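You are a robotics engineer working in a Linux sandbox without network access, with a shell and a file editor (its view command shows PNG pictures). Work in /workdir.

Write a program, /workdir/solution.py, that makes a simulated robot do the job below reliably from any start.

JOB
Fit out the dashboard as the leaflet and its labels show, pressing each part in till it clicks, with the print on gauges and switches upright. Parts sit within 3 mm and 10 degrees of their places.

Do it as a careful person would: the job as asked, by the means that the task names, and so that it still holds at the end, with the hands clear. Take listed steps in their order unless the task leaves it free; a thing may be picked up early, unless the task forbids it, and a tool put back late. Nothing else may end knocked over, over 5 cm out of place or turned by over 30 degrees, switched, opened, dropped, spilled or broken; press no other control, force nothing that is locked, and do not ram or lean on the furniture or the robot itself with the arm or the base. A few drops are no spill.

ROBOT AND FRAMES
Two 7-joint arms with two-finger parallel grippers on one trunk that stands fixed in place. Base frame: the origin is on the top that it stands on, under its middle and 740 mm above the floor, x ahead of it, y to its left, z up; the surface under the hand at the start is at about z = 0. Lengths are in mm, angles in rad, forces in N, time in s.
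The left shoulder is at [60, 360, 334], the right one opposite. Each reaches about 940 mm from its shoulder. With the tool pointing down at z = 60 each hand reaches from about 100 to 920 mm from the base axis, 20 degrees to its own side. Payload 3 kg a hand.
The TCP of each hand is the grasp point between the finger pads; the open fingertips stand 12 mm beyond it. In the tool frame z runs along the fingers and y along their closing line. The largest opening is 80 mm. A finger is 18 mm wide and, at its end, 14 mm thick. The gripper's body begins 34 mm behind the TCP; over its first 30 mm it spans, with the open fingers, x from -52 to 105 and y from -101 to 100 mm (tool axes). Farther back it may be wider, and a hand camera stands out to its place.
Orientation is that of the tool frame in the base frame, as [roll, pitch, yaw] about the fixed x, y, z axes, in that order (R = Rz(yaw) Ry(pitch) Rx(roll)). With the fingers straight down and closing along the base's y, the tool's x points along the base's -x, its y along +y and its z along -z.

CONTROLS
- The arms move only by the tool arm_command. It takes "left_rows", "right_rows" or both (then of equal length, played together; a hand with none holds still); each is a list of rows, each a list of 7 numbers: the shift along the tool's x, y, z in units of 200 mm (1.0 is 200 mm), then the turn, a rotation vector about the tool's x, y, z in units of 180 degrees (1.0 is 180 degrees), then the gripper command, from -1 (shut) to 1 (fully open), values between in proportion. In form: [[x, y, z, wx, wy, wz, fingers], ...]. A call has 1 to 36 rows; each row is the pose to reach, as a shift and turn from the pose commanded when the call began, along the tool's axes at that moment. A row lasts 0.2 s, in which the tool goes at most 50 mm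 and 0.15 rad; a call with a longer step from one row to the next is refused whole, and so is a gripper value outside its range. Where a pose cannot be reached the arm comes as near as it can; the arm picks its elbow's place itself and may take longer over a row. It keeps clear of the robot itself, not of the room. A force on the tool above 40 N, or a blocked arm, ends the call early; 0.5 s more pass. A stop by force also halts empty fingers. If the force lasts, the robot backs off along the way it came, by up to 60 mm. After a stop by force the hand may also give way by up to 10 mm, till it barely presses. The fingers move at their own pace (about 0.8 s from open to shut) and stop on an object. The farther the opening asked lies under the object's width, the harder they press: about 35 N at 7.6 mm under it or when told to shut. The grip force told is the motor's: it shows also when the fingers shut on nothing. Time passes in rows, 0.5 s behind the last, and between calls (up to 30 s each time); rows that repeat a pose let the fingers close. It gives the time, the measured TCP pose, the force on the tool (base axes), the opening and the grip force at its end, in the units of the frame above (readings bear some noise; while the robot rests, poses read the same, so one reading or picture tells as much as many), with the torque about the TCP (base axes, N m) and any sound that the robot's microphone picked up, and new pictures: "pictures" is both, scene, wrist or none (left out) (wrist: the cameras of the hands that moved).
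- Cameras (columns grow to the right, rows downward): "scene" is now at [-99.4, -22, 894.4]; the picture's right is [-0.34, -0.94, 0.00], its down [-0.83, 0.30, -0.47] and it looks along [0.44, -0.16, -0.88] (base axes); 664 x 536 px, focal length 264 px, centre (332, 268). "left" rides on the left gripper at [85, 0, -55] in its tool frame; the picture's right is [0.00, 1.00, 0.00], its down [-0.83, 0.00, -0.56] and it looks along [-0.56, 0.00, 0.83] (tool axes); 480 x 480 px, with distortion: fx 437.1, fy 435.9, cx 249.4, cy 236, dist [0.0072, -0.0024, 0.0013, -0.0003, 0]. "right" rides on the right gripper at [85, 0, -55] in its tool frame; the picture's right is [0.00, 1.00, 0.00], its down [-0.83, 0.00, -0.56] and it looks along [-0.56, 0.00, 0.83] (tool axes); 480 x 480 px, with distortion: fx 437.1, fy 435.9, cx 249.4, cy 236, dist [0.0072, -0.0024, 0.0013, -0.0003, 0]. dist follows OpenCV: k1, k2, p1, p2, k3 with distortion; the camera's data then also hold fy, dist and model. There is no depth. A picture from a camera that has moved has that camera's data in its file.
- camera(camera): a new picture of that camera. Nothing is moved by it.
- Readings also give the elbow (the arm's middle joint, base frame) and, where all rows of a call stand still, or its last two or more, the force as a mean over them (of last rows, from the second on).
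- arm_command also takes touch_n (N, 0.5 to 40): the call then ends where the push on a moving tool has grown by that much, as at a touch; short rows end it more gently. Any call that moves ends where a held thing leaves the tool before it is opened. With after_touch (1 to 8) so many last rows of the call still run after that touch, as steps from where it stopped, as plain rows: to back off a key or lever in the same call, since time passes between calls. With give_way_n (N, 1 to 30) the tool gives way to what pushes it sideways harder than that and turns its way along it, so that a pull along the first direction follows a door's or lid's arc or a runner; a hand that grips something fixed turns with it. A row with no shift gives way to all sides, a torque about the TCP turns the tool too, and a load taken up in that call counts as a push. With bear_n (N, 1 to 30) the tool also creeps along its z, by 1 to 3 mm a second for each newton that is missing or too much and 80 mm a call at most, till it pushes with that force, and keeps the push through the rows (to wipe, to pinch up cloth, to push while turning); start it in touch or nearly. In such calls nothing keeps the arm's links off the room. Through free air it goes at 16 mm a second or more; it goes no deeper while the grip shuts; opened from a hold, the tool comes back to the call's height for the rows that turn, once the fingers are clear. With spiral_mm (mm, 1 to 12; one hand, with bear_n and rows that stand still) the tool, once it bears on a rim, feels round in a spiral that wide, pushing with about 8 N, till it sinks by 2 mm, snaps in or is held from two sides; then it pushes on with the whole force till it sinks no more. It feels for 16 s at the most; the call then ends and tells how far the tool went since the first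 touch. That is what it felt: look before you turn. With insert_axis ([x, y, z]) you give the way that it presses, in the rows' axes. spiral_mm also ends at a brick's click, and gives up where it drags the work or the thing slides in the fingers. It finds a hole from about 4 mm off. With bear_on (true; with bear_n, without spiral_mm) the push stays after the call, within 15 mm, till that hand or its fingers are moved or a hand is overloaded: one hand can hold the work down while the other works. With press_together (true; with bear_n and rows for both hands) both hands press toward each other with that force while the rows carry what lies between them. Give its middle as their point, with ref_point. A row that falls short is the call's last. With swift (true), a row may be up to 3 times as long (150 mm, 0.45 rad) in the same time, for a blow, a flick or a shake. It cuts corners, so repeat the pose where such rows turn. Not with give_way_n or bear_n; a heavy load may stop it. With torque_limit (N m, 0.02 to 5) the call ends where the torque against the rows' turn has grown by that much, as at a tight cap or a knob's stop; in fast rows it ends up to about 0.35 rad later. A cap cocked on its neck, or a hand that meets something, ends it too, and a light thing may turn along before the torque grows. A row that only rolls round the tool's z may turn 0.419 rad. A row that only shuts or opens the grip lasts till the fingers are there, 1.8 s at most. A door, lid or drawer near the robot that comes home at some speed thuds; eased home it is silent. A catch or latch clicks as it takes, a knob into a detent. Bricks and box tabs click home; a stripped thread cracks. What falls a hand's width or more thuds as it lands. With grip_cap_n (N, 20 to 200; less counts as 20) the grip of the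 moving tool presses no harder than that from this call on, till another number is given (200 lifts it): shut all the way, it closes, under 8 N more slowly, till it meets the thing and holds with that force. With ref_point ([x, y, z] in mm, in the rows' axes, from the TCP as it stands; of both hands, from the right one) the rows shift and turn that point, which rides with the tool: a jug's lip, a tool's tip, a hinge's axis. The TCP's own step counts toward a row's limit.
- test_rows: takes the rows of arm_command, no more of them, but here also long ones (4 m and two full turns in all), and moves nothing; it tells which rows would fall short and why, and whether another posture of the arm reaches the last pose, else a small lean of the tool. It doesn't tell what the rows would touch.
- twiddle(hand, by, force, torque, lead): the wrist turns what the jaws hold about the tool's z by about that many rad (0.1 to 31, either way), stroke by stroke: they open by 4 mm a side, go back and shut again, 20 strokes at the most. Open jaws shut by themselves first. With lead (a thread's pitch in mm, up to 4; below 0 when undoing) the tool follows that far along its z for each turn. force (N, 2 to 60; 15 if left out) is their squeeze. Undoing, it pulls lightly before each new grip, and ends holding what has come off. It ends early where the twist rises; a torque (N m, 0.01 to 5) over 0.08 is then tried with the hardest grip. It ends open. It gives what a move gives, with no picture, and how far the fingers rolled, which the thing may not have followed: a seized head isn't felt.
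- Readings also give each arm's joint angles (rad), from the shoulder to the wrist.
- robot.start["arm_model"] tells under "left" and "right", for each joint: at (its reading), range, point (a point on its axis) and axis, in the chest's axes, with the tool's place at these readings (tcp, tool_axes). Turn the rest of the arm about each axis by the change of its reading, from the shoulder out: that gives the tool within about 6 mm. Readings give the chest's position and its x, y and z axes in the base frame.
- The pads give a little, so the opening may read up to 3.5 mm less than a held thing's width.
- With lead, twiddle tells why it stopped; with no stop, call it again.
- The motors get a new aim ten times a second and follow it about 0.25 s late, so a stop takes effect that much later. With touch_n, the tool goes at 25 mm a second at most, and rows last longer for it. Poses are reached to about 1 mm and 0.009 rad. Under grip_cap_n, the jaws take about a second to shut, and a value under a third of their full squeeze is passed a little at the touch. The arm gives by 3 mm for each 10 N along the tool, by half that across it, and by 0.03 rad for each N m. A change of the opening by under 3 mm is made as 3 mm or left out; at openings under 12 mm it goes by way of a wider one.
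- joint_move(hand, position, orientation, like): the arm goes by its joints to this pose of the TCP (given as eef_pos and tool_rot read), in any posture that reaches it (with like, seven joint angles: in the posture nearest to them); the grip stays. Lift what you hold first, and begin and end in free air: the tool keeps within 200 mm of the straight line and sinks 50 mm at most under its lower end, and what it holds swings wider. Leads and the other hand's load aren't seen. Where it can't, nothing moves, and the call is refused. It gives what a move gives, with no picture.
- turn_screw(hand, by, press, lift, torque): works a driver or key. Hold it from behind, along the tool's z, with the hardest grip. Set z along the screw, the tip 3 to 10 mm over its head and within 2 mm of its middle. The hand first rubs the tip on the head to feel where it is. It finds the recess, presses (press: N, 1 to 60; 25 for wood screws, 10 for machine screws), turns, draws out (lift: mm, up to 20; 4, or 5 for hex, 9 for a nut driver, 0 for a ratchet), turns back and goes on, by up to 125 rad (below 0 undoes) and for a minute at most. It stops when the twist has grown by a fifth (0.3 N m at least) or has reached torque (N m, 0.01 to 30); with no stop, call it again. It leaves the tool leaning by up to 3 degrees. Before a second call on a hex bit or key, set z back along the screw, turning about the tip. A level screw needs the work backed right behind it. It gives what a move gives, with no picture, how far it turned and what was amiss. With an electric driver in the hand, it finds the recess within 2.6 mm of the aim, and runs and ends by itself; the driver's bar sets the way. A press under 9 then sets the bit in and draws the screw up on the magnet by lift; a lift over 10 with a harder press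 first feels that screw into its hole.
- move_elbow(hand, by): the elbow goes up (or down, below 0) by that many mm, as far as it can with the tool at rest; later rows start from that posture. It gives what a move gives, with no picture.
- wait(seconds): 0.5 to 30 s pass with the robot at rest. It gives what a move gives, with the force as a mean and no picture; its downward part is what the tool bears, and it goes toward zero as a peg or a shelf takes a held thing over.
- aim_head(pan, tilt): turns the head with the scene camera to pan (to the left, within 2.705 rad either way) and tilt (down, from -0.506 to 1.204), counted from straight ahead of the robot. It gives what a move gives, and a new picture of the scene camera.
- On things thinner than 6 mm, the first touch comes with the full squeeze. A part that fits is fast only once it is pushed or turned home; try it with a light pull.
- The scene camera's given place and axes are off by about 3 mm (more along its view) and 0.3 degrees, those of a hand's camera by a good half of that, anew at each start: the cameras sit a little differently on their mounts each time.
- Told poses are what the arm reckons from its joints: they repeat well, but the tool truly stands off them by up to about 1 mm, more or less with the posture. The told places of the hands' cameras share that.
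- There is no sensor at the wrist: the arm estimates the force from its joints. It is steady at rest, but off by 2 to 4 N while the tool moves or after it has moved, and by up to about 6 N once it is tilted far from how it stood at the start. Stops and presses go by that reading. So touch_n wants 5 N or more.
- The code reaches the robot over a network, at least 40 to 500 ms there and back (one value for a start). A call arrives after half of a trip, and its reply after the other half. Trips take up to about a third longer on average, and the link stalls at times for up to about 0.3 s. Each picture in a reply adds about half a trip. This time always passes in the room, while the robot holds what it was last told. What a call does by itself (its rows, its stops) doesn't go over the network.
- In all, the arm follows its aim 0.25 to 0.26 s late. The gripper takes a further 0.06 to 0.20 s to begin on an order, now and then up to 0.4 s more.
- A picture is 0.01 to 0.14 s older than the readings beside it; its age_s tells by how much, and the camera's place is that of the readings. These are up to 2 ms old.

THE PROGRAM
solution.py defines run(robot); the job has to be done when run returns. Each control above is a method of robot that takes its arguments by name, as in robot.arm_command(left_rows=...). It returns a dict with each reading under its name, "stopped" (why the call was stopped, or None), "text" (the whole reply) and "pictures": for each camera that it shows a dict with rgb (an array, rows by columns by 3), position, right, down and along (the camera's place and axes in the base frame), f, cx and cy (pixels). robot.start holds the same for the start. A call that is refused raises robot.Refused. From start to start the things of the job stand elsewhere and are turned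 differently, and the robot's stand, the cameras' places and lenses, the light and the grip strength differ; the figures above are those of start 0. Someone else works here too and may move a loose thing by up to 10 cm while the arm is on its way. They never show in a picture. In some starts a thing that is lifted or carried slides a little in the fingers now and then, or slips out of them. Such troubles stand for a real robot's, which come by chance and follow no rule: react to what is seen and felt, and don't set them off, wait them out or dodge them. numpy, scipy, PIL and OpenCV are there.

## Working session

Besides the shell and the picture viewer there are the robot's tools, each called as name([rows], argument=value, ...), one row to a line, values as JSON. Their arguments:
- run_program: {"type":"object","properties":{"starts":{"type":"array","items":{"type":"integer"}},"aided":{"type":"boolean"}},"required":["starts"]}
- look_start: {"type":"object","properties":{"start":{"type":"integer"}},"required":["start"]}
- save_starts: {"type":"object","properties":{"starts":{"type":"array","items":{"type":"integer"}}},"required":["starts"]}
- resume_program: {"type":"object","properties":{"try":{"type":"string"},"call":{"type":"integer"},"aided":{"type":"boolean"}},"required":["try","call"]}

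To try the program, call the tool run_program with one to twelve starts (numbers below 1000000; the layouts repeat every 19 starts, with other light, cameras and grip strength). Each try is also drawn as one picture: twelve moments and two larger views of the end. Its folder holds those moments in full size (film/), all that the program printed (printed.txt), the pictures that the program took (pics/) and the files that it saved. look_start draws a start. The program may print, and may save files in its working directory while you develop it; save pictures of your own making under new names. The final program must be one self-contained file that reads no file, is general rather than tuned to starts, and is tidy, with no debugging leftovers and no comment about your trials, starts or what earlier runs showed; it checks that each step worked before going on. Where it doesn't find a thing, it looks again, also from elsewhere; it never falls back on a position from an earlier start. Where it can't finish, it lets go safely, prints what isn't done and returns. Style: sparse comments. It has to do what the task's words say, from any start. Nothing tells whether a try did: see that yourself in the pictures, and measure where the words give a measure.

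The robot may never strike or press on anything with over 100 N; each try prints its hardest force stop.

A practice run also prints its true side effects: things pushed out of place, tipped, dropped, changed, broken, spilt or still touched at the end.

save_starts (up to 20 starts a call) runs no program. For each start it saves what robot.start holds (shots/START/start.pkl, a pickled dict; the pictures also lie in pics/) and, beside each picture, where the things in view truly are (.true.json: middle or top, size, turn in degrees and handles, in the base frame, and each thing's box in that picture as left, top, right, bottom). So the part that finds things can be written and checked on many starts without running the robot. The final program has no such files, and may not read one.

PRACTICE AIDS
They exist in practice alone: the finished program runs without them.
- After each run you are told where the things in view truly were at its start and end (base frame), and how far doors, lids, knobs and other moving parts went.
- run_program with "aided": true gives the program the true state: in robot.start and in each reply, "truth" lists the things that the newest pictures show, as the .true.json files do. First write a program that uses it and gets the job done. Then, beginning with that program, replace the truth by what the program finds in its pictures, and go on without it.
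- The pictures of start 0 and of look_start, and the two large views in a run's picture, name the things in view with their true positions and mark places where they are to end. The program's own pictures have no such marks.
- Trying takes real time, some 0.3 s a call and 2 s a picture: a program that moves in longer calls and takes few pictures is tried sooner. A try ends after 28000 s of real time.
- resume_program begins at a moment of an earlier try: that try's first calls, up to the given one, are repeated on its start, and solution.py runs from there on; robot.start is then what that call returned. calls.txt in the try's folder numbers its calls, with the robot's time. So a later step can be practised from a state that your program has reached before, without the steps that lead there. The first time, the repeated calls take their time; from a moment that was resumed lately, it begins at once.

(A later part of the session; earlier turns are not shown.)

```bash
cd /workdir/src && cat p3_shapes.py p4_picture.py
```

```text
# ---------------------------------------------------------------- shapes

COLOURS = dict(bench=(110, 128, 110), black=(36, 36, 35), hollow=(18, 18, 18), dark=(56, 56, 56),
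               slate=(90, 96, 100), grey=(132, 134, 135), steel=(150, 151, 143), glass=(106, 122, 114),
               white=(230, 230, 220), paper=(190, 188, 175), red=(190, 52, 46), orange=(225, 120, 45),
               yellow=(210, 180, 45), green=(50, 135, 70), blue=(55, 95, 175), purple=(115, 60, 140),
               tan=(190, 155, 100), wood=(145, 110, 70))


def tone(rgb):
    """Lightness and two tints, all 0 for the bench."""
    level = np.log((np.asarray(rgb, np.float32) + 20) / np.add(COLOURS["bench"], 20, dtype=np.float32))
    return level @ np.array([[1 / 6, 1, 0], [1 / 6, -1, -1], [1 / 6, 0, 1]], np.float32)


def circle(radius, x=0.0, y=0.0):
    angles = np.arange(32) * np.pi / 16
    return np.column_stack([x + radius * np.cos(angles), y + radius * np.sin(angles)])


def oblong(width, length, x=0.0, y=0.0, yaw=0.0):
    corners = np.array([(-1, -1, 0), (1, -1, 0), (1, 1, 0), (-1, 1, 0)]) * (width / 2, length / 2, 0)
    return carry(flat(x, y, 0, yaw), corners)[:, :2]


class Solid:
    """A convex prism, or a hole of that form; its top may have another outline and a slope."""

    def __init__(self, outline, low, high, colour, top=None, slope=0.0, hole=False):
        top = outline if top is None else top
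        self.foot = np.column_stack([outline, np.full(len(outline), low)])
        self.head = np.column_stack([top, high + slope * top[:, 1]])
        along = np.roll(self.foot, -1, 0) - self.foot
        self.normal = np.vstack([np.cross(along, self.head - self.foot), -UP, (0, -slope, 1)])
        self.normal /= norm(self.normal, axis=1, keepdims=True)
        self.offset = np.sum(self.normal * np.vstack([self.foot, self.foot[0], self.head[0]]), 1)
        self.colours = [colour] * len(outline) + ["hollow" if hole else colour, colour]
        self.corners = np.vstack([self.foot, self.head])
        self.middle = self.corners.mean(0)
        self.radius = norm(self.corners - self.middle, axis=1).max()
        self.hole = hole

    def placed(self, T):
        new = copy.copy(self)
        new.foot, new.head, new.corners, new.middle = (carry(T, p) for p in (self.foot, self.head, self.corners, self.middle))
        new.normal = self.normal @ T[:3, :3].T
        new.offset = self.offset + new.normal @ T[:3, 3]
        return new

    def edges(self, spacing):
        """Points on the edges, each with its direction and its two faces."""
        n = len(self.foot)
        for k in range(n):
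            after = (k + 1) % n
            for a, b, faces in ((self.foot[k], self.foot[after], (k, n)),
                                (self.head[k], self.head[after], (k, n if self.hole else n + 1)),
                                (self.foot[after], self.head[after], (k, after))):
                count = round(norm(b - a) / spacing + 0.25)
                for share in (np.arange(count) + 0.5) / max(count, 1):
                    yield a + share * (b - a), (b - a) / norm(b - a), faces

    def gap(self, points):
        outside = points @ self.normal.T - self.offset
        side, end = outside[:, :-2].max(1), outside[:, -2:].max(1)
        return np.where((side > 0) & (end > 0), np.hypot(side, end), np.maximum(side, end))

    def meet(self, origin, rays):
        """Depth and face at which rays of unit length meet it."""
        slant = rays @ self.normal.T
        depth = (self.offset - self.normal @ origin) / np.where(slant == 0, 1e-9, slant)
        enter, leave = np.where(slant < 0, depth, -np.inf), np.where(slant < 0, np.inf, depth)
        near, face = enter.max(1), enter.argmax(1)
        met = (near < leave.min(1)) & (near > 0)
        if self.hole:
            met, face = met & (face == len(self.normal) - 1), leave.argmin(1)
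        return np.where(met, near, np.inf), face


class Shape:
    """Coloured solids in one frame."""

    def __init__(self, solids, spacing=2.5):
        self.solids = solids
        self.first = np.cumsum([0] + [len(s.normal) for s in solids])
        self.tones = tone([COLOURS[c] for s in solids for c in s.colours])
        self.normals = np.vstack([-s.normal if s.hole else s.normal for s in solids])
        self.corners = np.vstack([s.corners for s in solids if not s.hole])
        low, high = self.corners.min(0), self.corners.max(0)
        self.middle, self.size = (low + high) / 2, high - low
        self.radius = norm(self.corners - self.middle, axis=1).max()
        out = norm(self.corners[:, :2], axis=1)
        self.waist = self.corners[out > out.max() - 0.1].mean(0)
        edges = [(point, way, np.add(faces, first)) for s, first in zip(solids, self.first)
                 for point, way, faces in s.edges(spacing)]
        self.points, self.ways, self.sides = (np.array(c) for c in zip(*edges))

    def grounded(self, T):
        return raised(T, -carry(T, self.corners)[:, 2].min())

    def lying(self, down):
        """Its pose on a level surface, with about this direction of its own pointing down."""
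        planes = ConvexHull(self.corners).equations
        planes = planes[planes[:, :3] @ down > 0.9 * norm(down)]
        normal = planes[(planes @ (*self.middle, 1)).argmax(), :3]
        return self.grounded(pose(turn=Rotation.align_vectors([-UP], [normal])[0].as_rotvec()))


def joined(things, spacing=2.5):
    return Shape([solid.placed(T) for shape, T in things for solid in shape.solids], spacing)


def render(things, origin, rays):
    """What rays meet among (shape, pose) pairs: the thing's number or -1, the face and the tone."""
    depth, tones = np.full(len(rays), np.inf), np.zeros((len(rays), 3), np.float32)
    which, face = np.full(len(rays), -1), np.zeros(len(rays), int)
    for number, (shape, T) in enumerate(things):
        start, ways = carry(inv(T), origin), rays @ T[:3, :3]
        shaded = shape.tones + np.outer(0.25 * (shape.normals @ T[2, :3] - 1), (1, 0, 0))
        for solid, first in zip(shape.solids, shape.first):
            to = solid.middle - start
            near = np.flatnonzero(to @ to - (ways @ to) ** 2 < solid.radius ** 2)
            if len(near):
                far, met = solid.meet(start, ways[near])
                front = far < depth[near]
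                near, met = near[front], met[front] + first
                depth[near], which[near], face[near], tones[near] = far[front], number, met, shaded[met]
    return which, face, tones


def clearance(balls, things):
    """Least distance from the balls to the (shape, pose) pairs."""
    least = np.inf
    for shape, T in things:
        centres = carry(inv(T), balls[:, :3])
        if (norm(centres - shape.middle, axis=1) - balls[:, 3]).min() < shape.radius + 30:
            least = min(least, *((s.gap(centres) - balls[:, 3]).min() for s in shape.solids if not s.hole))
    return least


def finger_outlines(opening):
    """Corners of convex pieces that cover the fingers, in the tool frame."""
    tip = [(x, y, z) for x in (-9.5, 9.5) for y, z in ((0, -13), (0, 12.5), (16, 12.5), (20, -13))]
    root = [(x, y, z) for x in (-12, 12) for y, z in ((4, -10), (20, -10), (4, -40), (70, -40))]
    return [(np.array(piece) + (0, opening / 2, 0)) * (1, side, 1) for piece in (tip, root) for side in (-1, 1)]


def gauge(colour):
    return Shape([Solid(circle(25.7), 0, 31, "steel"), Solid(circle(29), 31, 37.5, "glass"),
                  Solid(circle(29), 37.5, 39.8, "steel", circle(27)), Solid(circle(25.2), 39.8, 40, colour)])


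def switch(colour):
    return Shape([Solid(oblong(19.4, 35.4), 0, 22.5, "black"), Solid(oblong(24.4, 47), 22.5, 25.3, "black"),
                  Solid(oblong(22.3, 42.3), 25.3, 34.4, colour, slope=0.1),
                  Solid(oblong(12.5, 5.5, 0, 12.1), 34.4, 34.5, "black", slope=0.1)])


def fuse(colour):
    return Shape([Solid(oblong(5.2, 0.8, x), 0, 6.3, "steel") for x in (-4.65, 4.65)]
                 + [Solid(oblong(17.3, 3.6), 6.3, 16.8, colour), Solid(oblong(19, 5), 16.8, 18.7, colour)], 1.2)


def label(colour, width, length):
    return Shape([Solid(oblong(width, length), 0.4, 0.5, colour)])


SWITCH_COLOURS = dict(NAV="green", ANCHOR="white", BILGE="blue", HORN="red", DECK="yellow", PUMP="orange")
FUSE_COLOURS = {"5 A": "tan", "3 A": "purple", "10 A": "red", "15 A": "blue", "20 A": "yellow", "30 A": "green"}
COLUMNS = -120 + 39.0 * np.arange(6)
PANEL_TOP = 46.0
PANEL = Shape(
    [Solid(oblong(300, 216), -5, 0, "slate"), Solid(oblong(300, 216), -PANEL_TOP, -5, "wood"),
     Solid(oblong(224, 18, -22.5, -78), 0, 9, "dark")]
    + [Solid(circle(r, u, v), -5, 0.01, "slate", hole=True)
       for u, v, r in ((-100, 66, 26.1), (-27, 66, 26.1), (46, 66, 26.1), (115, 68, 14.15), (121, -8, 11.25))]
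    + [Solid(oblong(21.6, 37.3, u, -8), -5, 0.01, "slate", hole=True) for u in COLUMNS]
    + [Solid(oblong(15.9, 3.4, u, -78), 2, 9.01, "black", hole=True) for u in COLUMNS], 4)
STAND = Shape([Solid(oblong(222, 44), 0, 3.2, "black"), Solid(oblong(222, 44), 3.2, 15.7, "wood")])
STAND_SLOTS = [flat(x, 0, 9.4) for x in range(-90, 91, 36)]
LEAFLET = Shape([Solid(oblong(420, 4), 0, 265, "white", oblong(420, 4, 0, 135))], 8)
COVER = Shape([Solid(oblong(231, 25), 0, 25.8, "glass")]
              + [Solid(oblong(30, 25, x), 25.8, 26, "red") for x in (-100.5, 100.5)])
OUTLET = Shape([Solid(circle(13.1), 0, 5.4, "glass"), Solid(circle(13.3), 5.4, 35.6, "black"),
                Solid(circle(17.9), 35.6, 43.6, "black"), Solid(circle(10.4), 20, 43.61, "hollow", hole=True)])
STOP = Shape([Solid(circle(10.7), 0, 26, "black"), Solid(circle(15.4), 26, 33.9, "yellow"),
              Solid(circle(12), 33.9, 40.9, "red"), Solid(circle(12), 40.9, 44, "red", circle(8))])
CAP = Shape([Solid(circle(9), 0, 8, "grey"), Solid(circle(16), 8, 15.8, "grey"),
             Solid(circle(16), 15.8, 17.2, "grey", circle(15))])
PADS = Shape([Solid((np.array(piece) * (side, 1))[::side], 92, 92.01, "black") for side in (1, -1) for piece in (
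    [(52.1, 34.0), (41.0, 35.1), (36.8, 29.1), (36.3, 27.4), (37.2, 25.8), (47.0, 25.6)],
    [(52.1, 34.0), (50.8, 42.2), (38.1, 40.4), (35.9, 38.5), (35.2, 36.1), (34.8, 32.9), (35.4, 30.2), (36.8, 29.1)],
    [(50.8, 42.2), (47.5, 48.5), (39.3, 48.5), (37.4, 42.6), (38.1, 40.0)])], 0.8)  # open, in their camera's frame
NEEDLE = carry(flat(0, -5.7, 40.4, 2.54), np.outer(np.arange(5, 21), (1, 0, 0)))


# ---------------------------------------------------------------- pictures

SHADOW = 0.22  # a step in lightness at an outline that shade alone can undo


def bench_colour(rgb):
    """The colour of the green bench in a picture, as a list that is empty where little of it shows."""
    pixels = rgb[::3, ::3].reshape(-1, 3).astype(float)
    green = np.log(pixels + 1) @ (-0.5, 1, -0.5)
    bench = (green > 0.09) & (green < 0.28) & (pixels[:, 1] > 50)
    return [np.median(pixels[bench], 0)] if bench.mean() > 0.08 else []


class Picture:
    """A picture with its camera, and the fitting of shapes to it."""

    def __init__(self, data, bench):
        self.origin = np.array(data["position"], float)
        self.axes = Rotation.from_matrix([data["right"], data["down"], data["along"]]).as_matrix()
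        self.focal = np.array([data["f"], data.get("fy", data["f"])])
        self.centre = np.array([data["cx"], data["cy"]])
        self.lens = np.array(data.get("dist", np.zeros(5)), float)
        self.tones = tone(cv2.GaussianBlur((data["rgb"] / bench * COLOURS["bench"]).astype(np.float32), (0, 0), 0.6))
        self.ground = np.zeros(3, np.float32)
        self.clear = np.ones(data["rgb"].shape[:2], np.uint8)
        self.clear[[0, 1, -2, -1]] = self.clear[:, [0, 1, -2, -1]] = 0

    def against(self, colour):
        """The same picture, for searching on a ground of this colour."""
        new = copy.copy(self)
        new.ground = tone(COLOURS[colour])
        return new

    def hide(self, corners):
        cv2.fillConvexPoly(self.clear, cv2.convexHull(self.project(corners).astype(np.int32)), 0)

    def hide_balls(self, balls):
        for ball in balls[(balls[:, :3] - self.origin) @ self.axes[2] > 1.5 * balls[:, 3]]:
            across = np.linalg.svd(self.rays(ball[:3]))[2][1:]
            self.hide(ball[:3] + circle(ball[3]) @ across)

    def misplacement(self):
        """How far a hand's camera sits from its told place, by the open pads; a list that is empty where unsure."""
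        camera = pose(self.origin, Rotation.from_matrix(self.axes.T).as_rotvec())
        T, found = self.fit(PADS, camera, np.array([2, 2, 2.5, 0, 0, 0.003]), frame=camera)
        return [-(inv(camera) @ T)[:3, 3]] if found > 0.6 else []

    def project(self, points):
        seen = (points - self.origin) @ self.axes.T
        x, y = (np.clip(seen[..., k] / np.maximum(seen[..., 2], 1), -2, 2) for k in (0, 1))
        k1, k2, p1, p2, k3 = self.lens
        square = x * x + y * y
        gain = 1 + square * (k1 + square * (k2 + square * k3)) + 2 * (p1 * y + p2 * x)
        return np.stack([x * gain + p2 * square, y * gain + p1 * square], -1) * self.focal + self.centre

    def rays(self, points):
        rays = points.reshape(-1, 3) - self.origin
        return rays / norm(rays, axis=1, keepdims=True)

    def sample(self, pixels):
        return cv2.remap(self.tones, pixels.astype(np.float32), None, cv2.INTER_LINEAR, borderMode=cv2.BORDER_REPLICATE)

    def shows(self, points):
        x, y = np.moveaxis(np.clip(np.rint(self.project(points)), 0, np.array(self.clear.shape[::-1]) - 1).astype(int), -1, 0)
        return self.clear[y, x] > 0

    def colours(self, patches, names):
        """Shares out the named colours among patches of points, each to the one it suits best."""
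        seen = np.array([np.median(self.sample(self.project(patch)[None])[0], 0) for patch in patches])
        pure = tone([COLOURS[name] for name in names])
        faded = [pure + glare * (tone(COLOURS["white"]) - pure) * (0, 1, 1) for glare in (0, 0.15, 0.3, 0.45)]
        cost = norm((seen[:, None, None] - faded) * (0.7, 1, 1), axis=3).min(1)
        return {names[k]: patch for patch, k in zip(*linear_sum_assignment(cost ** 2))}

    def needle(self, T):
        """The pose of a gauge, turned so that its red needle lies as in the picture; None if that is hidden."""
        yaws = np.radians(np.arange(360))
        points = carry(T, NEEDLE @ spin(UP, yaws).swapaxes(1, 2))
        red = self.sample(self.project(points))[..., 1]
        red = np.clip((red - np.median(red, 0)) * self.shows(points), 0, 0.6).mean(1)
        peak = np.maximum(red - 0.6 * red.max(), 0)
        return T @ flat(0, 0, 0, np.angle(peak @ np.exp(1j * yaws))) if red.max() > 0.08 else None

    def level(self, centre, cells, step):
        """A level grid round a point, and the picture's tones on it with the shade on the bench evened out."""
        ticks = step * np.arange(-cells, cells + 1)
        grid = np.stack(np.meshgrid(ticks, ticks, [0]), -1)[:, :, 0] + centre
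        tones, shown = self.sample(self.project(grid)) - self.ground, self.shows(grid)
        bare = (shown & (norm(tones[..., 1:], axis=2) < 0.07) & (abs(tones[..., 0]) < 0.3)).astype(np.float32)
        shade, weight = (cv2.GaussianBlur(a, (0, 0), 15 / step) for a in (tones[..., 0] * bare, bare))
        tones[..., 0] -= shade / (weight + 0.02)
        return grid, tones * shown[..., None], shown.astype(np.float32)

    def match(self, shape, rest, centre, radius, yaws):
        """Likeness (1 at best), yaw and place of the shape, lying as rest, for each cell within radius of centre."""
        corners = carry(rest, shape.corners)
        middle, top = carry(rest, shape.middle), corners[:, 2].max()
        centre = np.array([*centre[:2], top])
        step = max(np.sort(shape.size)[1] / 36, shape.radius / 60, norm(centre - self.origin) / self.focal[0] / 1.5, radius / 160)
        margin, wide = int(max(5, np.sort(shape.size)[1] / 8) / step) + 1, int(radius / step)
        slant = norm((centre - self.origin)[:2]) / (self.origin[2] - top)
        half = int((norm((corners - middle)[:, :2], axis=1).max() + min(slant, 1.5) * np.ptp(corners[:, 2])) / step) + margin
        grid, tones, shown = self.level(centre, half + wide, step)
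        energy = np.sum(tones ** 2, -1)
        rays = self.rays(grid[wide:wide + 2 * half + 1, wide:wide + 2 * half + 1])
        brush = cv2.getStructuringElement(cv2.MORPH_ELLIPSE, (2 * margin + 1,) * 2)
        likeness = []
        for yaw in yaws:
            which, _, sprite = render([(shape, flat(*centre[:2], 0, yaw) @ flat(*-middle[:2]) @ rest)], self.origin, rays)
            mask = cv2.dilate((which >= 0).reshape(2 * half + 1, -1).astype(np.float32), brush)
            sprite[which >= 0] -= self.ground
            sprite = cv2.GaussianBlur(sprite.reshape(*mask.shape, 3), (0, 0), 0.9)
            common, there, own = (cv2.matchTemplate(a, b, cv2.TM_CCORR) for a, b in (
                (tones, sprite), (energy, mask), (0.2 + 0.8 * shown, np.sum(sprite ** 2, -1))))
            likeness.append(2 * common / (there + own + 1e-3))
        return np.max(likeness, 0), yaws[np.argmax(likeness, 0)], grid[half:-half, half:-half, :2]

    def search(self, shape, rest, centre, radius, yaws, allowed=None, count=3):
        """The likeliest poses of a shape that lies as rest near centre, as (likeness, pose), best first."""
        likeness, _, places = self.match(shape, rest, centre, radius, yaws)
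        if allowed:
            likeness[~allowed(places)] = -1
        middle, found = carry(rest, shape.middle), []
        for _ in range(count):
            cell = np.unravel_index(likeness.argmax(), likeness.shape)
            if likeness[cell] < 0.25:
                break
            near, yaw, place = self.match(shape, rest, places[cell], 8 + 0.05 * norm(places[cell] - centre[:2]), yaws)
            best = np.unravel_index(near.argmax(), near.shape)
            found.append((near[best], flat(*place[best], 0, yaw[best]) @ flat(*-middle[:2]) @ rest))
            likeness[norm(places - places[cell], axis=2) < max(12, shape.radius / 3)] = -1
        return sorted(found, key=lambda pair: -pair[0])

    def edges(self, shape, T, others):
        """The shape's visible edge points, their pixels, the direction across and the change of tone there."""
        points = carry(T, shape.points)
        keep = np.flatnonzero(self.shows(points))
        points, pixels = points[keep], self.project(points[keep])
        sight = self.rays(points)
        aside = np.cross(sight, shape.ways[keep] @ T[:3, :3].T)
        aside *= norm(points - self.origin, axis=1, keepdims=True) / (norm(aside, axis=1, keepdims=True) + 1e-9)
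        across = self.project(points + 1e-3 * aside) - pixels
        across /= norm(across, axis=1, keepdims=True) + 1e-9
        things = [(shape, T), *others]
        own, inner, tones = False, True, []
        for side in (-1, 1):
            which, face, _ = render(things, self.origin, self.rays(points + side * 0.3 / self.focal[0] * aside))
            own = own | ((which == 0) & (face[:, None] == shape.sides[keep]).any(1))
            which, _, seen = render(things, self.origin, self.rays(points + side * 1.5 / self.focal[0] * aside))
            inner = inner & (which == 0)
            tones.append(seen)
        change = tones[1] - tones[0]
        change[:, 0] -= np.clip(change[:, 0], -SHADOW, SHADOW) * ~inner
        good = own & (norm(change, axis=1) > 0.12)
        return shape.points[keep][good], pixels[good], across[good], change[good]

    def fit(self, shape, T, spread, others=(), frame=None):
        """Moves a shape till its edges lie on the picture's; gives the pose and the share of edges found.

        spread tells how unsure T is, as a shift and a turn in frame."""
        frame = flat(*carry(T, shape.middle)) if frame is None else frame

        def moved(d):
            return frame @ pose(*np.split(d * spread, 2)) @ inv(frame) @ T

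        d, random, found = np.zeros(6), np.random.default_rng(0), 0.0
        for wide in (1.2, 0.4, 0.12, 0, 0):
            points, pixels, across, change = self.edges(shape, moved(d), others)
            if len(points) < 12:
                return T, 0.0
            slopes = np.column_stack([np.sum((self.project(carry(moved(d + e), points)) - pixels) * across, 1) / 0.01
                                      for e in 0.01 * np.eye(6)])
            sway = wide * np.median(norm(slopes, axis=1))
            reach = int(min(4 * sway, 90)) + 4
            steps = np.arange(-reach, reach + 1)
            contrast = norm(change, axis=1, keepdims=True)
            line = self.sample(pixels[:, None] + steps[:, None] * across[:, None])
            rise = np.sum(np.gradient(line, axis=1) * change[:, None], 2) / contrast ** 2
            weight = np.minimum(contrast[:, 0], 0.4) / np.minimum(contrast, 0.4).sum()
            each = np.arange(len(points))
            if wide:
                merit = cv2.dilate(np.clip(5 * rise - 0.2, 0, 1), np.ones((1, 1 + 2 * int(sway / 6))))
                merit = cv2.GaussianBlur(merit, (0, 1), 0.6 + sway / 8)
                merit[:, [0, -1]] = 0
                trials = wide * random.normal(size=(3000, 6)) * random.uniform(0.2, 1.2, (3000, 1))
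                hits = merit[each, np.clip(np.rint(trials @ slopes.T).astype(int) + reach, 0, 2 * reach)]
                d = d + trials[(hits @ weight - 0.004 * np.sum((d + trials) ** 2, 1)).argmax()]
                continue
            peak = (rise * np.exp(-steps ** 2 / 12))[:, 1:-1].argmax(1) + 1
            before, at, after = (rise[each, peak + k] for k in (-1, 0, 1))
            off = steps[peak] + np.clip((after - before) / np.maximum(4 * at - 2 * (before + after), 1e-6), -1, 1)
            weight, shift = weight * np.clip(10 * at - 0.3, 0, 1), np.zeros(6)
            for _ in range(6):
                trust = 40 * weight / (1 + (off - slopes @ shift) ** 2)
                shift = np.linalg.solve(slopes.T @ (trust[:, None] * slopes) + np.eye(6), slopes.T @ (trust * off) - d)
            d, found = d + shift, weight @ (abs(off - slopes @ shift) < 1.5)
        return moved(d), found
```

```bash
cd /workdir/src && cat p5_world.py dev_head.py; cd ..; cat build.py probe.py drop.py anom.sh; ls; ls runs | tail -8
```

```text
# ---------------------------------------------------------------- the things on the bench

def turns(count, whole=2 * np.pi):
    return np.arange(count) * whole / count


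@dataclass(eq=False)
class Kind:
    grips: list  # (heading of the hand, width between the pads, height of the fingertips over the foot)
    depth: float  # of the seated foot under the rim
    yaws: np.ndarray  # those to tell apart in a picture
    alike: np.ndarray  # turns that fit the seat as well
    downs: tuple = ((1, 0, 0), (0, 0, 1))  # its directions that may point down once it has toppled
    shifts: tuple = (0, 6)  # of the TCP off the middle, toward the hand
    ahead: float = 0.0  # of the TCP from the middle
    play: float = 0.0  # the twist that closing fingers may give it
    slope: float = 0.0  # of its top, along y


GAUGE = Kind([(a, 58, 26) for a in turns(12)], 30, turns(1), turns(1))
SWITCH = Kind([(a + across, width, 27.5) for a in turns(2) for across, width in ((0, 42), (np.pi / 2, 22.3))],
              22, turns(24), turns(1), ((1, 0, 0), (-1, 0, 0), (0, 1, 0), (0, -1, 0), (0, 0, 1)), (0, 6, 14),
              play=0.42, slope=0.1)
FUSE = Kind([(a, 5, 9) for a in turns(2)], 6.3, turns(12, np.pi), turns(2), ((0, 1, 0), (1, 0, 0)), play=0.22)
LID = Kind([(a, 25.5, 12) for a in turns(2)], 9, turns(45, np.pi), turns(2), (), ahead=42)


def round_kind(width, height, depth, **more):
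    return Kind([(a, width, height) for a in turns(12)], depth, turns(1), turns(12), **more)


@dataclass(eq=False)
class Part:
    name: str
    kind: Kind
    shape: Shape
    rim: np.ndarray = None  # middle of its hole's rim, in the panel's frame
    colour: str = ""  # tells it from the others of its kind
    pose: np.ndarray = None  # where it lies loose, if that is known
    last: np.ndarray = None  # where it was lost
    sure: bool = False  # whether a hand's camera has told it from the others
    absent: tuple = ()  # places where a hand's camera did not find it
    slot: np.ndarray = None  # its place in the fuse stand
    seat: np.ndarray = None  # its pose in the panel's frame, once it is in


def parts_in_order():
    gauges = [Part(name + " gauge", GAUGE, gauge(colour), flat(u, 66), colour)
              for name, colour, u in (("FUEL", "white", -100), ("VOLTS", "dark", -27), ("TRIM", "blue", 46))]
    switches = [Part(name + " switch", SWITCH, switch(colour), None, colour) for name, colour in SWITCH_COLOURS.items()]
    fuses = [Part(name + " fuse", FUSE, fuse(colour), None, colour) for name, colour in FUSE_COLOURS.items()]
    return gauges + switches + fuses + [
        Part("fuse cover", LID, COVER, flat(-22.5, -78, 9)),
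        Part("power outlet", round_kind(36, 31, 35), OUTLET, flat(115, 68)),
        Part("stop button", round_kind(30.4, 24, 26), STOP, flat(121, -8)),
        Part("outlet cap", round_kind(30, 9.5, 7, downs=((1, 0, 0), (1, 0, -1), (0, 0, 1))), CAP, flat(115, 68, 9))]


def patch(T, width, length):
    return carry(T, [(x * width, y * length, 0) for x in np.linspace(-0.5, 0.5, 9) for y in np.linspace(-0.5, 0.5, 5)])


def inside(places, T, half):
    return (abs((places - T[:2, 3]) @ T[:2, :2]) < half[:2]).all(-1)


def top_of(part, T):
    width, length, height = part.shape.size
    return patch(T @ flat(0, 0, height - 1), 0.6 * width, 0.6 * length)


class World:
    """What is known of the bench, and the looking that keeps it up to date."""

    def __init__(self, body):
        self.body = body
        self.parts = parts_in_order()
        self.stand = Part("fuse stand", Kind([], 0, turns(30, np.pi), turns(2)), STAND)
        self.board, self.labels = PANEL, []
        self.panel = self.leaflet = None
        self.bench = {camera: [] for camera in ("scene", *HANDS)}
        self.mount = {hand: [] for hand in HANDS}
        for hand in HANDS:
            self.picture(hand, body.readings["pictures"][hand])

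    def of_kind(self, kind):
        return [part for part in self.parts if part.kind is kind]

    def loose(self):
        """All that should lie on the bench by itself."""
        return [part for part in self.parts + [self.stand] if part.seat is None and part.slot is None
                and (part.kind is not FUSE or part.last is not None)]

    def things(self, without=None):
        found = [(self.board, self.panel), (LEAFLET, self.leaflet)]
        return found + [(p.shape, p.pose) for p in self.parts + [self.stand] if p.pose is not None and p is not without]

    def place(self, part, T):
        """Notes where a part lies; None where it is lost."""
        part.last, part.pose = part.last if part.pose is None else part.pose, T
        for other in self.parts if part is self.stand else ():
            if other.slot is not None:
                other.pose = None if T is None else T @ other.slot

    def picture(self, camera, data=None):
        self.body.calls = getattr(self.body, "calls", 0) + (data is None)  #dev
        data = data or self.body.robot.camera(camera=camera)["pictures"][camera]
        seen = self.bench[camera]
        seen += bench_colour(data["rgb"])
        picture = Picture(data, np.median(seen, 0) if seen else COLOURS["bench"])
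        picture.rgb, picture.bench = data["rgb"], np.median(seen, 0) if seen else COLOURS["bench"]  #dev
        for hand in HANDS:
            if hand != camera:
                picture.hide_balls(self.body.balls(hand))
                continue
            if self.body.width(hand) > 79.7:
                self.mount[hand] += picture.misplacement()
            picture.origin += np.median(self.mount[hand] or [np.zeros(3)], 0) @ picture.axes
            picture.hide_balls(self.body.fixed_balls(hand))
            for corners in finger_outlines(self.body.width(hand)):
                picture.hide(carry(self.body.tool(hand), corners))
        picture.hide_balls(MAST_BALLS[:-8])
        return picture

    def scene_pictures(self):
        """Pictures of the head camera: as it stands, then turned to either side."""
        yield self.picture("scene")
        for pan in (0.0, -0.6, 0.6):
            self.body.call("aim_head", pan=pan, tilt=1.05)
            yield self.picture("scene", self.body.readings["pictures"]["scene"])

    def find_panel(self):
        for picture in self.scene_pictures():
            for _, T in picture.search(PANEL, flat(0, 0, PANEL_TOP), np.array([450.0, 0]), 520, turns(48), count=1):
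                T, found = picture.fit(PANEL, T, np.array([8, 8, 1, 0, 0, 0.06]))
                guesses = itertools.product((-90, 0, 90), (160, 210, 260), [-PANEL_TOP], (-0.28, -0.1, 0.1, 0.28))
                fits = [picture.fit(LEAFLET, T @ flat(*guess), np.array([30, 20, 1, 0, 0, 0.07]), [(PANEL, T)])
                        for guess in guesses]
                leaflet, outline = max(fits, key=lambda fit: fit[1])
                if found > 0.6 and outline > 0.3:
                    self.panel, self.leaflet = T, leaflet
                    self.fence()
                    return picture
        raise Trouble("the dashboard and its leaflet are not in view")

    def fence(self):
        """Tells the arms what to keep clear of: the wall and its shelf, the leaflet, the next benches and all that lies low."""
        floor = raised(self.panel, -PANEL_TOP)
        self.body.walls = [box(floor, (4000, 200, 4000), (0, 570, 0))]
        self.body.tall = [box(self.leaflet @ pose(turn=(-0.471, 0, 0)), (424, 14, 301), (0, 4, 148)),
                          box(self.leaflet, (424, 100, 160), (0, 143, 80)), box(floor, (4000, 500, 600), (0, 480, 1060))]
        self.body.tall += [box(floor, (110, 110, 125), (-670, 350, 62))]
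        self.body.tall += [box(floor, (1000, 900, 640), (u, 50, 0)) for u in (-1380, 1380)]
        self.body.low = [box(floor, (4000, 4000, 90)), box(self.panel, (300, 216, 56))]

    def read_panel(self, picture):
        """Measures the panel closely and reads which colour belongs in which column."""
        T, found = picture.fit(PANEL, self.panel, np.array([6, 6, 1.5, 0, 0, 0.015]))
        rows = ((SWITCH, -50, (22, 3), -8, 0), (FUSE, -100, (24, 10.5), -78, 9))
        if found < 0.45 or not picture.shows(carry(T, [(u, row[1], 0) for u in COLUMNS for row in rows])).all():
            return False
        for kind, v, (width, length), hole, rim in rows:
            patches = [patch(T @ flat(u, v), width - 2, length - 2) for u in COLUMNS]
            columns = picture.colours(patches, [part.colour for part in self.of_kind(kind)])
            for part in self.of_kind(kind):
                u = COLUMNS[columns[part.colour]]
                part.rim = flat(u, hole, rim)
                self.labels.append((label(part.colour, width, length), flat(u, v)))
        keep("panel", "", picture, T, found)  #dev
        shift = flat(*(T - self.panel)[:2, 3])
        for part in self.loose():
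            part.pose = None if part.pose is None else shift @ part.pose
        self.panel, self.leaflet = T, shift @ self.leaflet
        self.rebuild()
        self.fence()
        return True

    def rebuild(self):
        seated = [(part.shape, part.seat) for part in self.parts if part.seat is not None and part.kind is not LID]
        self.board = joined([(PANEL, np.eye(4))] + self.labels + seated, 3)

    def on_bench(self, places):
        return inside(places, self.panel, (620, 390))

    def fits_in(self, part, T):
        """Whether no other known thing lies there."""
        spine = np.outer(np.linspace(-0.5, 0.5, 9), (max(part.shape.size[0] - part.shape.size[1], 0), 0, 0))
        others = [thing for thing in self.things(part) if part is not self.stand or thing[0].size[1] > 6]
        core = np.full(9, min(5, part.shape.size[1] / 5))
        return clearance(np.column_stack([carry(T, spine + part.shape.middle), core]), others) > 0

    def survey(self, picture):
        """Looks for the missing parts in a picture of the head camera; each thing seen goes to its likest part."""
        picture.hide(carry(self.panel, PANEL.corners))
        picture.hide(carry(self.leaflet, LEAFLET.corners))
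        found = [(likeness + part.shape.radius / 1500, part, T)
                 for part in self.loose() if part.pose is None and part.kind is not FUSE
                 for centre in carry(self.panel, [(-340, 0, 0), (340, 0, 0)])
                 for likeness, T in picture.search(part.shape, np.eye(4), centre, 320,
                                                   part.kind.yaws[::2] + yaw_of(self.panel), self.on_bench)]
        for likeness, part, T in sorted(found, key=lambda one: -one[0]):
            new = all(norm(T[:2, 3] - place) > 25 for place in part.absent)
            if part.pose is None and likeness > 0.7 and new and self.fits_in(part, T):
                self.place(part, self.facing(part, T))
                part.sure = False

    def facing(self, part, T):
        """Of the poses that look alike, the one that is turned least from how the part last lay."""
        before = next(yaw_of(A) for A in (part.pose, part.last, self.panel) if A is not None)
        return min((T @ flat(0, 0, 0, a) for a in part.kind.alike), key=lambda A: abs(wrap(yaw_of(A) - before)))

    def guesses(self, picture, part, centre, radius, toppled):
        """Poses near centre that a part may have, each with its likeness in the picture."""
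        shape, yaws = part.shape, part.kind.yaws + yaw_of(self.panel)
        for likeness, T in picture.search(shape, np.eye(4), centre, radius, yaws) if part.kind is not FUSE else ():
            yield likeness, self.facing(part, T)
        if not toppled:
            return
        rests = [shape.lying(down) for down in part.kind.downs]
        for rest in rests:
            yield from picture.search(shape, rest, centre, radius, turns(24))
        for below, T, height, colour in ((PANEL, self.panel, PANEL_TOP, "slate"), (STAND, self.stand.pose, 15.7, "wood")):
            if T is None or part.last is None or norm((part.last - T)[:2, 3]) > below.radius + 20:
                continue
            for rest in [np.eye(4)] * (part.kind is not FUSE) + rests:
                yield from picture.against(colour).search(shape, raised(rest, height), centre, radius, turns(24),
                                                          lambda places: inside(places, T, below.size / 2))

    def measure(self, picture, part, centre, radius, toppled=False):
        """Finds a loose part closely in a hand's picture; tells whether it is within radius of centre."""
        shape, known = part.shape, part.last if part.pose is None else part.pose
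        fuses = [(p.shape, p.slot) for p in self.parts if p.slot is not None and part is self.stand]
        others = [] if fuses else self.things(part)
        colours = [p.colour for p in self.of_kind(part.kind) if p.seat is None and p.colour]
        guesses = [guess for guess in self.guesses(picture, part, centre, radius, toppled) if guess[0] > 0.3]
        best, merit = None, 0.95
        for likeness, guess in sorted(guesses + [(0.45, known)] * part.sure, key=lambda one: -one[0]):
            if likeness / 2 + 1 < merit:
                break
            tilt = 0.1 * (guess[2, 2] < 0.999)
            sway = 0.2 if tilt else 0.7 * np.ptp(part.kind.yaws) / len(part.kind.yaws)
            spread = np.array([6, 6, 1.5, tilt, tilt, sway])
            T, found = picture.fit(shape, guess, spread, others)
            if fuses:
                T, _ = picture.fit(joined([(shape, np.eye(4))] + fuses), T, spread / 4)
            log(f"    guess {part.name} like {likeness:.2f} found {found:.2f} at {show(T)} down {-T[2, :3].round(2)}") if toppled and found > 0.4 else None  #dev
            if upright(T) and guess is not known and colours:
                found *= part.colour in picture.colours([top_of(part, T)], colours)
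            T = picture.needle(T) if part.kind is GAUGE and upright(T) else T
            if likeness / 2 + found > merit and T is not None and (guess is known or self.fits_in(part, T)):
                best, merit = T, likeness / 2 + found
        if best is not None:
            log(f"  see {part.name} merit {merit:.2f} at {show(best)} " + ("" if upright(best) else f"down {-best[2, :3].round(2)} ") + ("" if part.pose is None else f"moved {norm((best - part.pose)[:2, 3]):.1f}"))  #dev
            keep('see', part.name, picture, best, merit) if part.pose is None or toppled else None  #dev
            self.place(part, best)
            part.sure = True
        return best is not None

    def in_sight(self, picture, part):
        points = np.vstack([top_of(part, part.pose), carry(part.pose, part.shape.corners)])
        which = render([(part.shape, part.pose)] + self.things(part), picture.origin, picture.rays(points[:45]))[0]
        return picture.shows(points).all() and (which == 0).all() and picture.rays(points)[0, 2] < -0.6

    def update(self, picture, sought=None):
        """Checks the loose parts that should show in a hand's picture, and looks there for the missing ones."""
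        for part in self.loose():
            if part.pose is not None and (part is sought or self.in_sight(picture, part)):
                middle = carry(part.pose, part.shape.middle)
                if not self.measure(picture, part, middle, 22, not upright(part.pose)):
                    log(f"  LOST {part.name} at {show(part.pose)}")  #dev
                    keep('lost', part.name, picture, part.pose)  #dev
                    part.absent += (part.pose[:2, 3],)
                    self.place(part, None)
        sight = picture.axes[2] * picture.origin[2] / -picture.axes[2, 2]
        for part in self.loose():
            if part.pose is None:
                self.measure(picture, part, picture.origin + sight, 0.6 * norm(sight), part is sought)

    def read_stand(self, picture):
        """Reads which fuse is in which slot of the stand."""
        patches = [patch(self.stand.pose @ raised(slot, 18.7), 17, 3) for slot in STAND_SLOTS]
        if not picture.shows(np.array(patches)).all():
            return False
        slots = picture.colours(patches, list(FUSE_COLOURS.values()))
        log(f"  stand {list(slots)}")  #dev
        keep("stand", "", picture, self.stand.pose)  #dev
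        for part in self.of_kind(FUSE):
            part.slot, part.sure = STAND_SLOTS[slots[part.colour]], True
        self.place(self.stand, self.stand.pose)
        return True


import pickle, time
np.set_printoptions(precision=1, suppress=True, linewidth=200)
_LOG, _KEPT, _T0 = [], [], time.time()
def log(text):
    _LOG.append(text)
    with open("log.txt", "a") as f: f.write(text + "\n")
def show(T): return np.round([*T[:3, 3], np.degrees(yaw_of(T))], 1)
def keep(*items):
    _KEPT.append(tuple({k: v for k, v in vars(i).items() if k != "tones"} if isinstance(i, Picture) else i for i in items))
def finish():
    pickle.dump(_KEPT, open("kept.pkl", "wb")); print("real %.0f s, cpu %.0f s" % (time.time() - _T0, time.process_time()))
def tell(plan, part):
    def lean(T): return np.degrees(np.arctan2(T[2, 0], -T[2, 2]))
    t = plan.take
    return (f"{'' if plan.seats else 'RELAY '}{t.hand} cost {plan.cost:.1f} width {t.width:.0f}/{t.opening:.0f} lean {lean(part.pose @ t.grasp):.0f}"
            + (f" twist {t.twist:.2f}" if t.twist else "") + (f" shift {norm(t.grasp[:2, 3]):.0f}" if norm(t.grasp[:2, 3]) > 1 and part.kind is not LID else "")
            + ("" if upright(part.pose) else f" put {lean(plan.goal @ t.grasp):.0f} down {-plan.goal[2, :3].round(2)} at {show(plan.goal)}"))
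import sys,glob
src=''.join(open(f).read() for f in sorted(glob.glob('/workdir/src/p*.py')))
if 'final' in sys.argv:
    src=''.join(l for l in src.splitlines(True) if not l.rstrip().endswith('#dev'))
else: src+=open('/workdir/src/dev_head.py').read()
open('/workdir/solution.py','w').write(src); compile(src,'s','exec')
import sys,glob
src=''.join(open(f).read() for f in sorted(glob.glob('/workdir/src/p*.py')))+open('/workdir/src/dev_head.py').read()
open('/workdir/solution.py','w').write(src+'\n'+sys.stdin.read())

_take = Job.take
def take(self, part, way):
    _take(self, part, way)
    rnd = self.__dict__.setdefault("rnd", np.random.default_rng(int(self.body.robot.start["pictures"]["scene"]["rgb"].sum()) % 9973))
    done = self.__dict__.setdefault("dropped", set())
    if part.name in done: return
    done.add(part.name)
    if rnd.random() < DROP(part):
        T = self.body.tool(self.hand)
        self.body.slide(self.hand, T @ pose(turn=(rnd.normal(0, .08), rnd.normal(0, .2), 0)))
        log(f"DROP {part.name}")
        self.body.load[self.hand] = []
        self.body.grip(self.hand, self.body.width(self.hand) + 8)
        raise Slip()
Job.take = take
for d in runs/$1_start*; do echo "== $d $(tail -1 $d/printed.txt)"; grep -E "TROUBLE|SLIP|SLID|LOST|pop|RELAY|twist|GIVE|shut on|refused|view:" $d/log.txt | cut -c1-${2:-150} | uniq | head -${3:-12}; done
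anom.sh
ba.pkl
build.py
dev.py
drop.py
e.py
found0.pkl
found19.pkl
kin.py
lib0.py
m1.py
m2.py
m3.py
o1.txt
o2.txt
pics
pl.pkl
pp.pkl
probe.py
px.py
runs
sheet.py
shots
solution.py
src
src_v1
src_v2
start0
t1.py
t10.py
t11.py
t12.py
t13.py
t14.py
t15.py
t16.py
t17.py
t18.py
t19.py
t2.py
t20.py
t21.py
t22.py
t23.py
t24.py
t3.py
t4.py
t5.py
t6.py
t7.py
t8.py
t9.py
v
xbase.py
025_start51
025_start53
025_start55
025_start56
026_start50
027_start50
028_start12
028_start5
```

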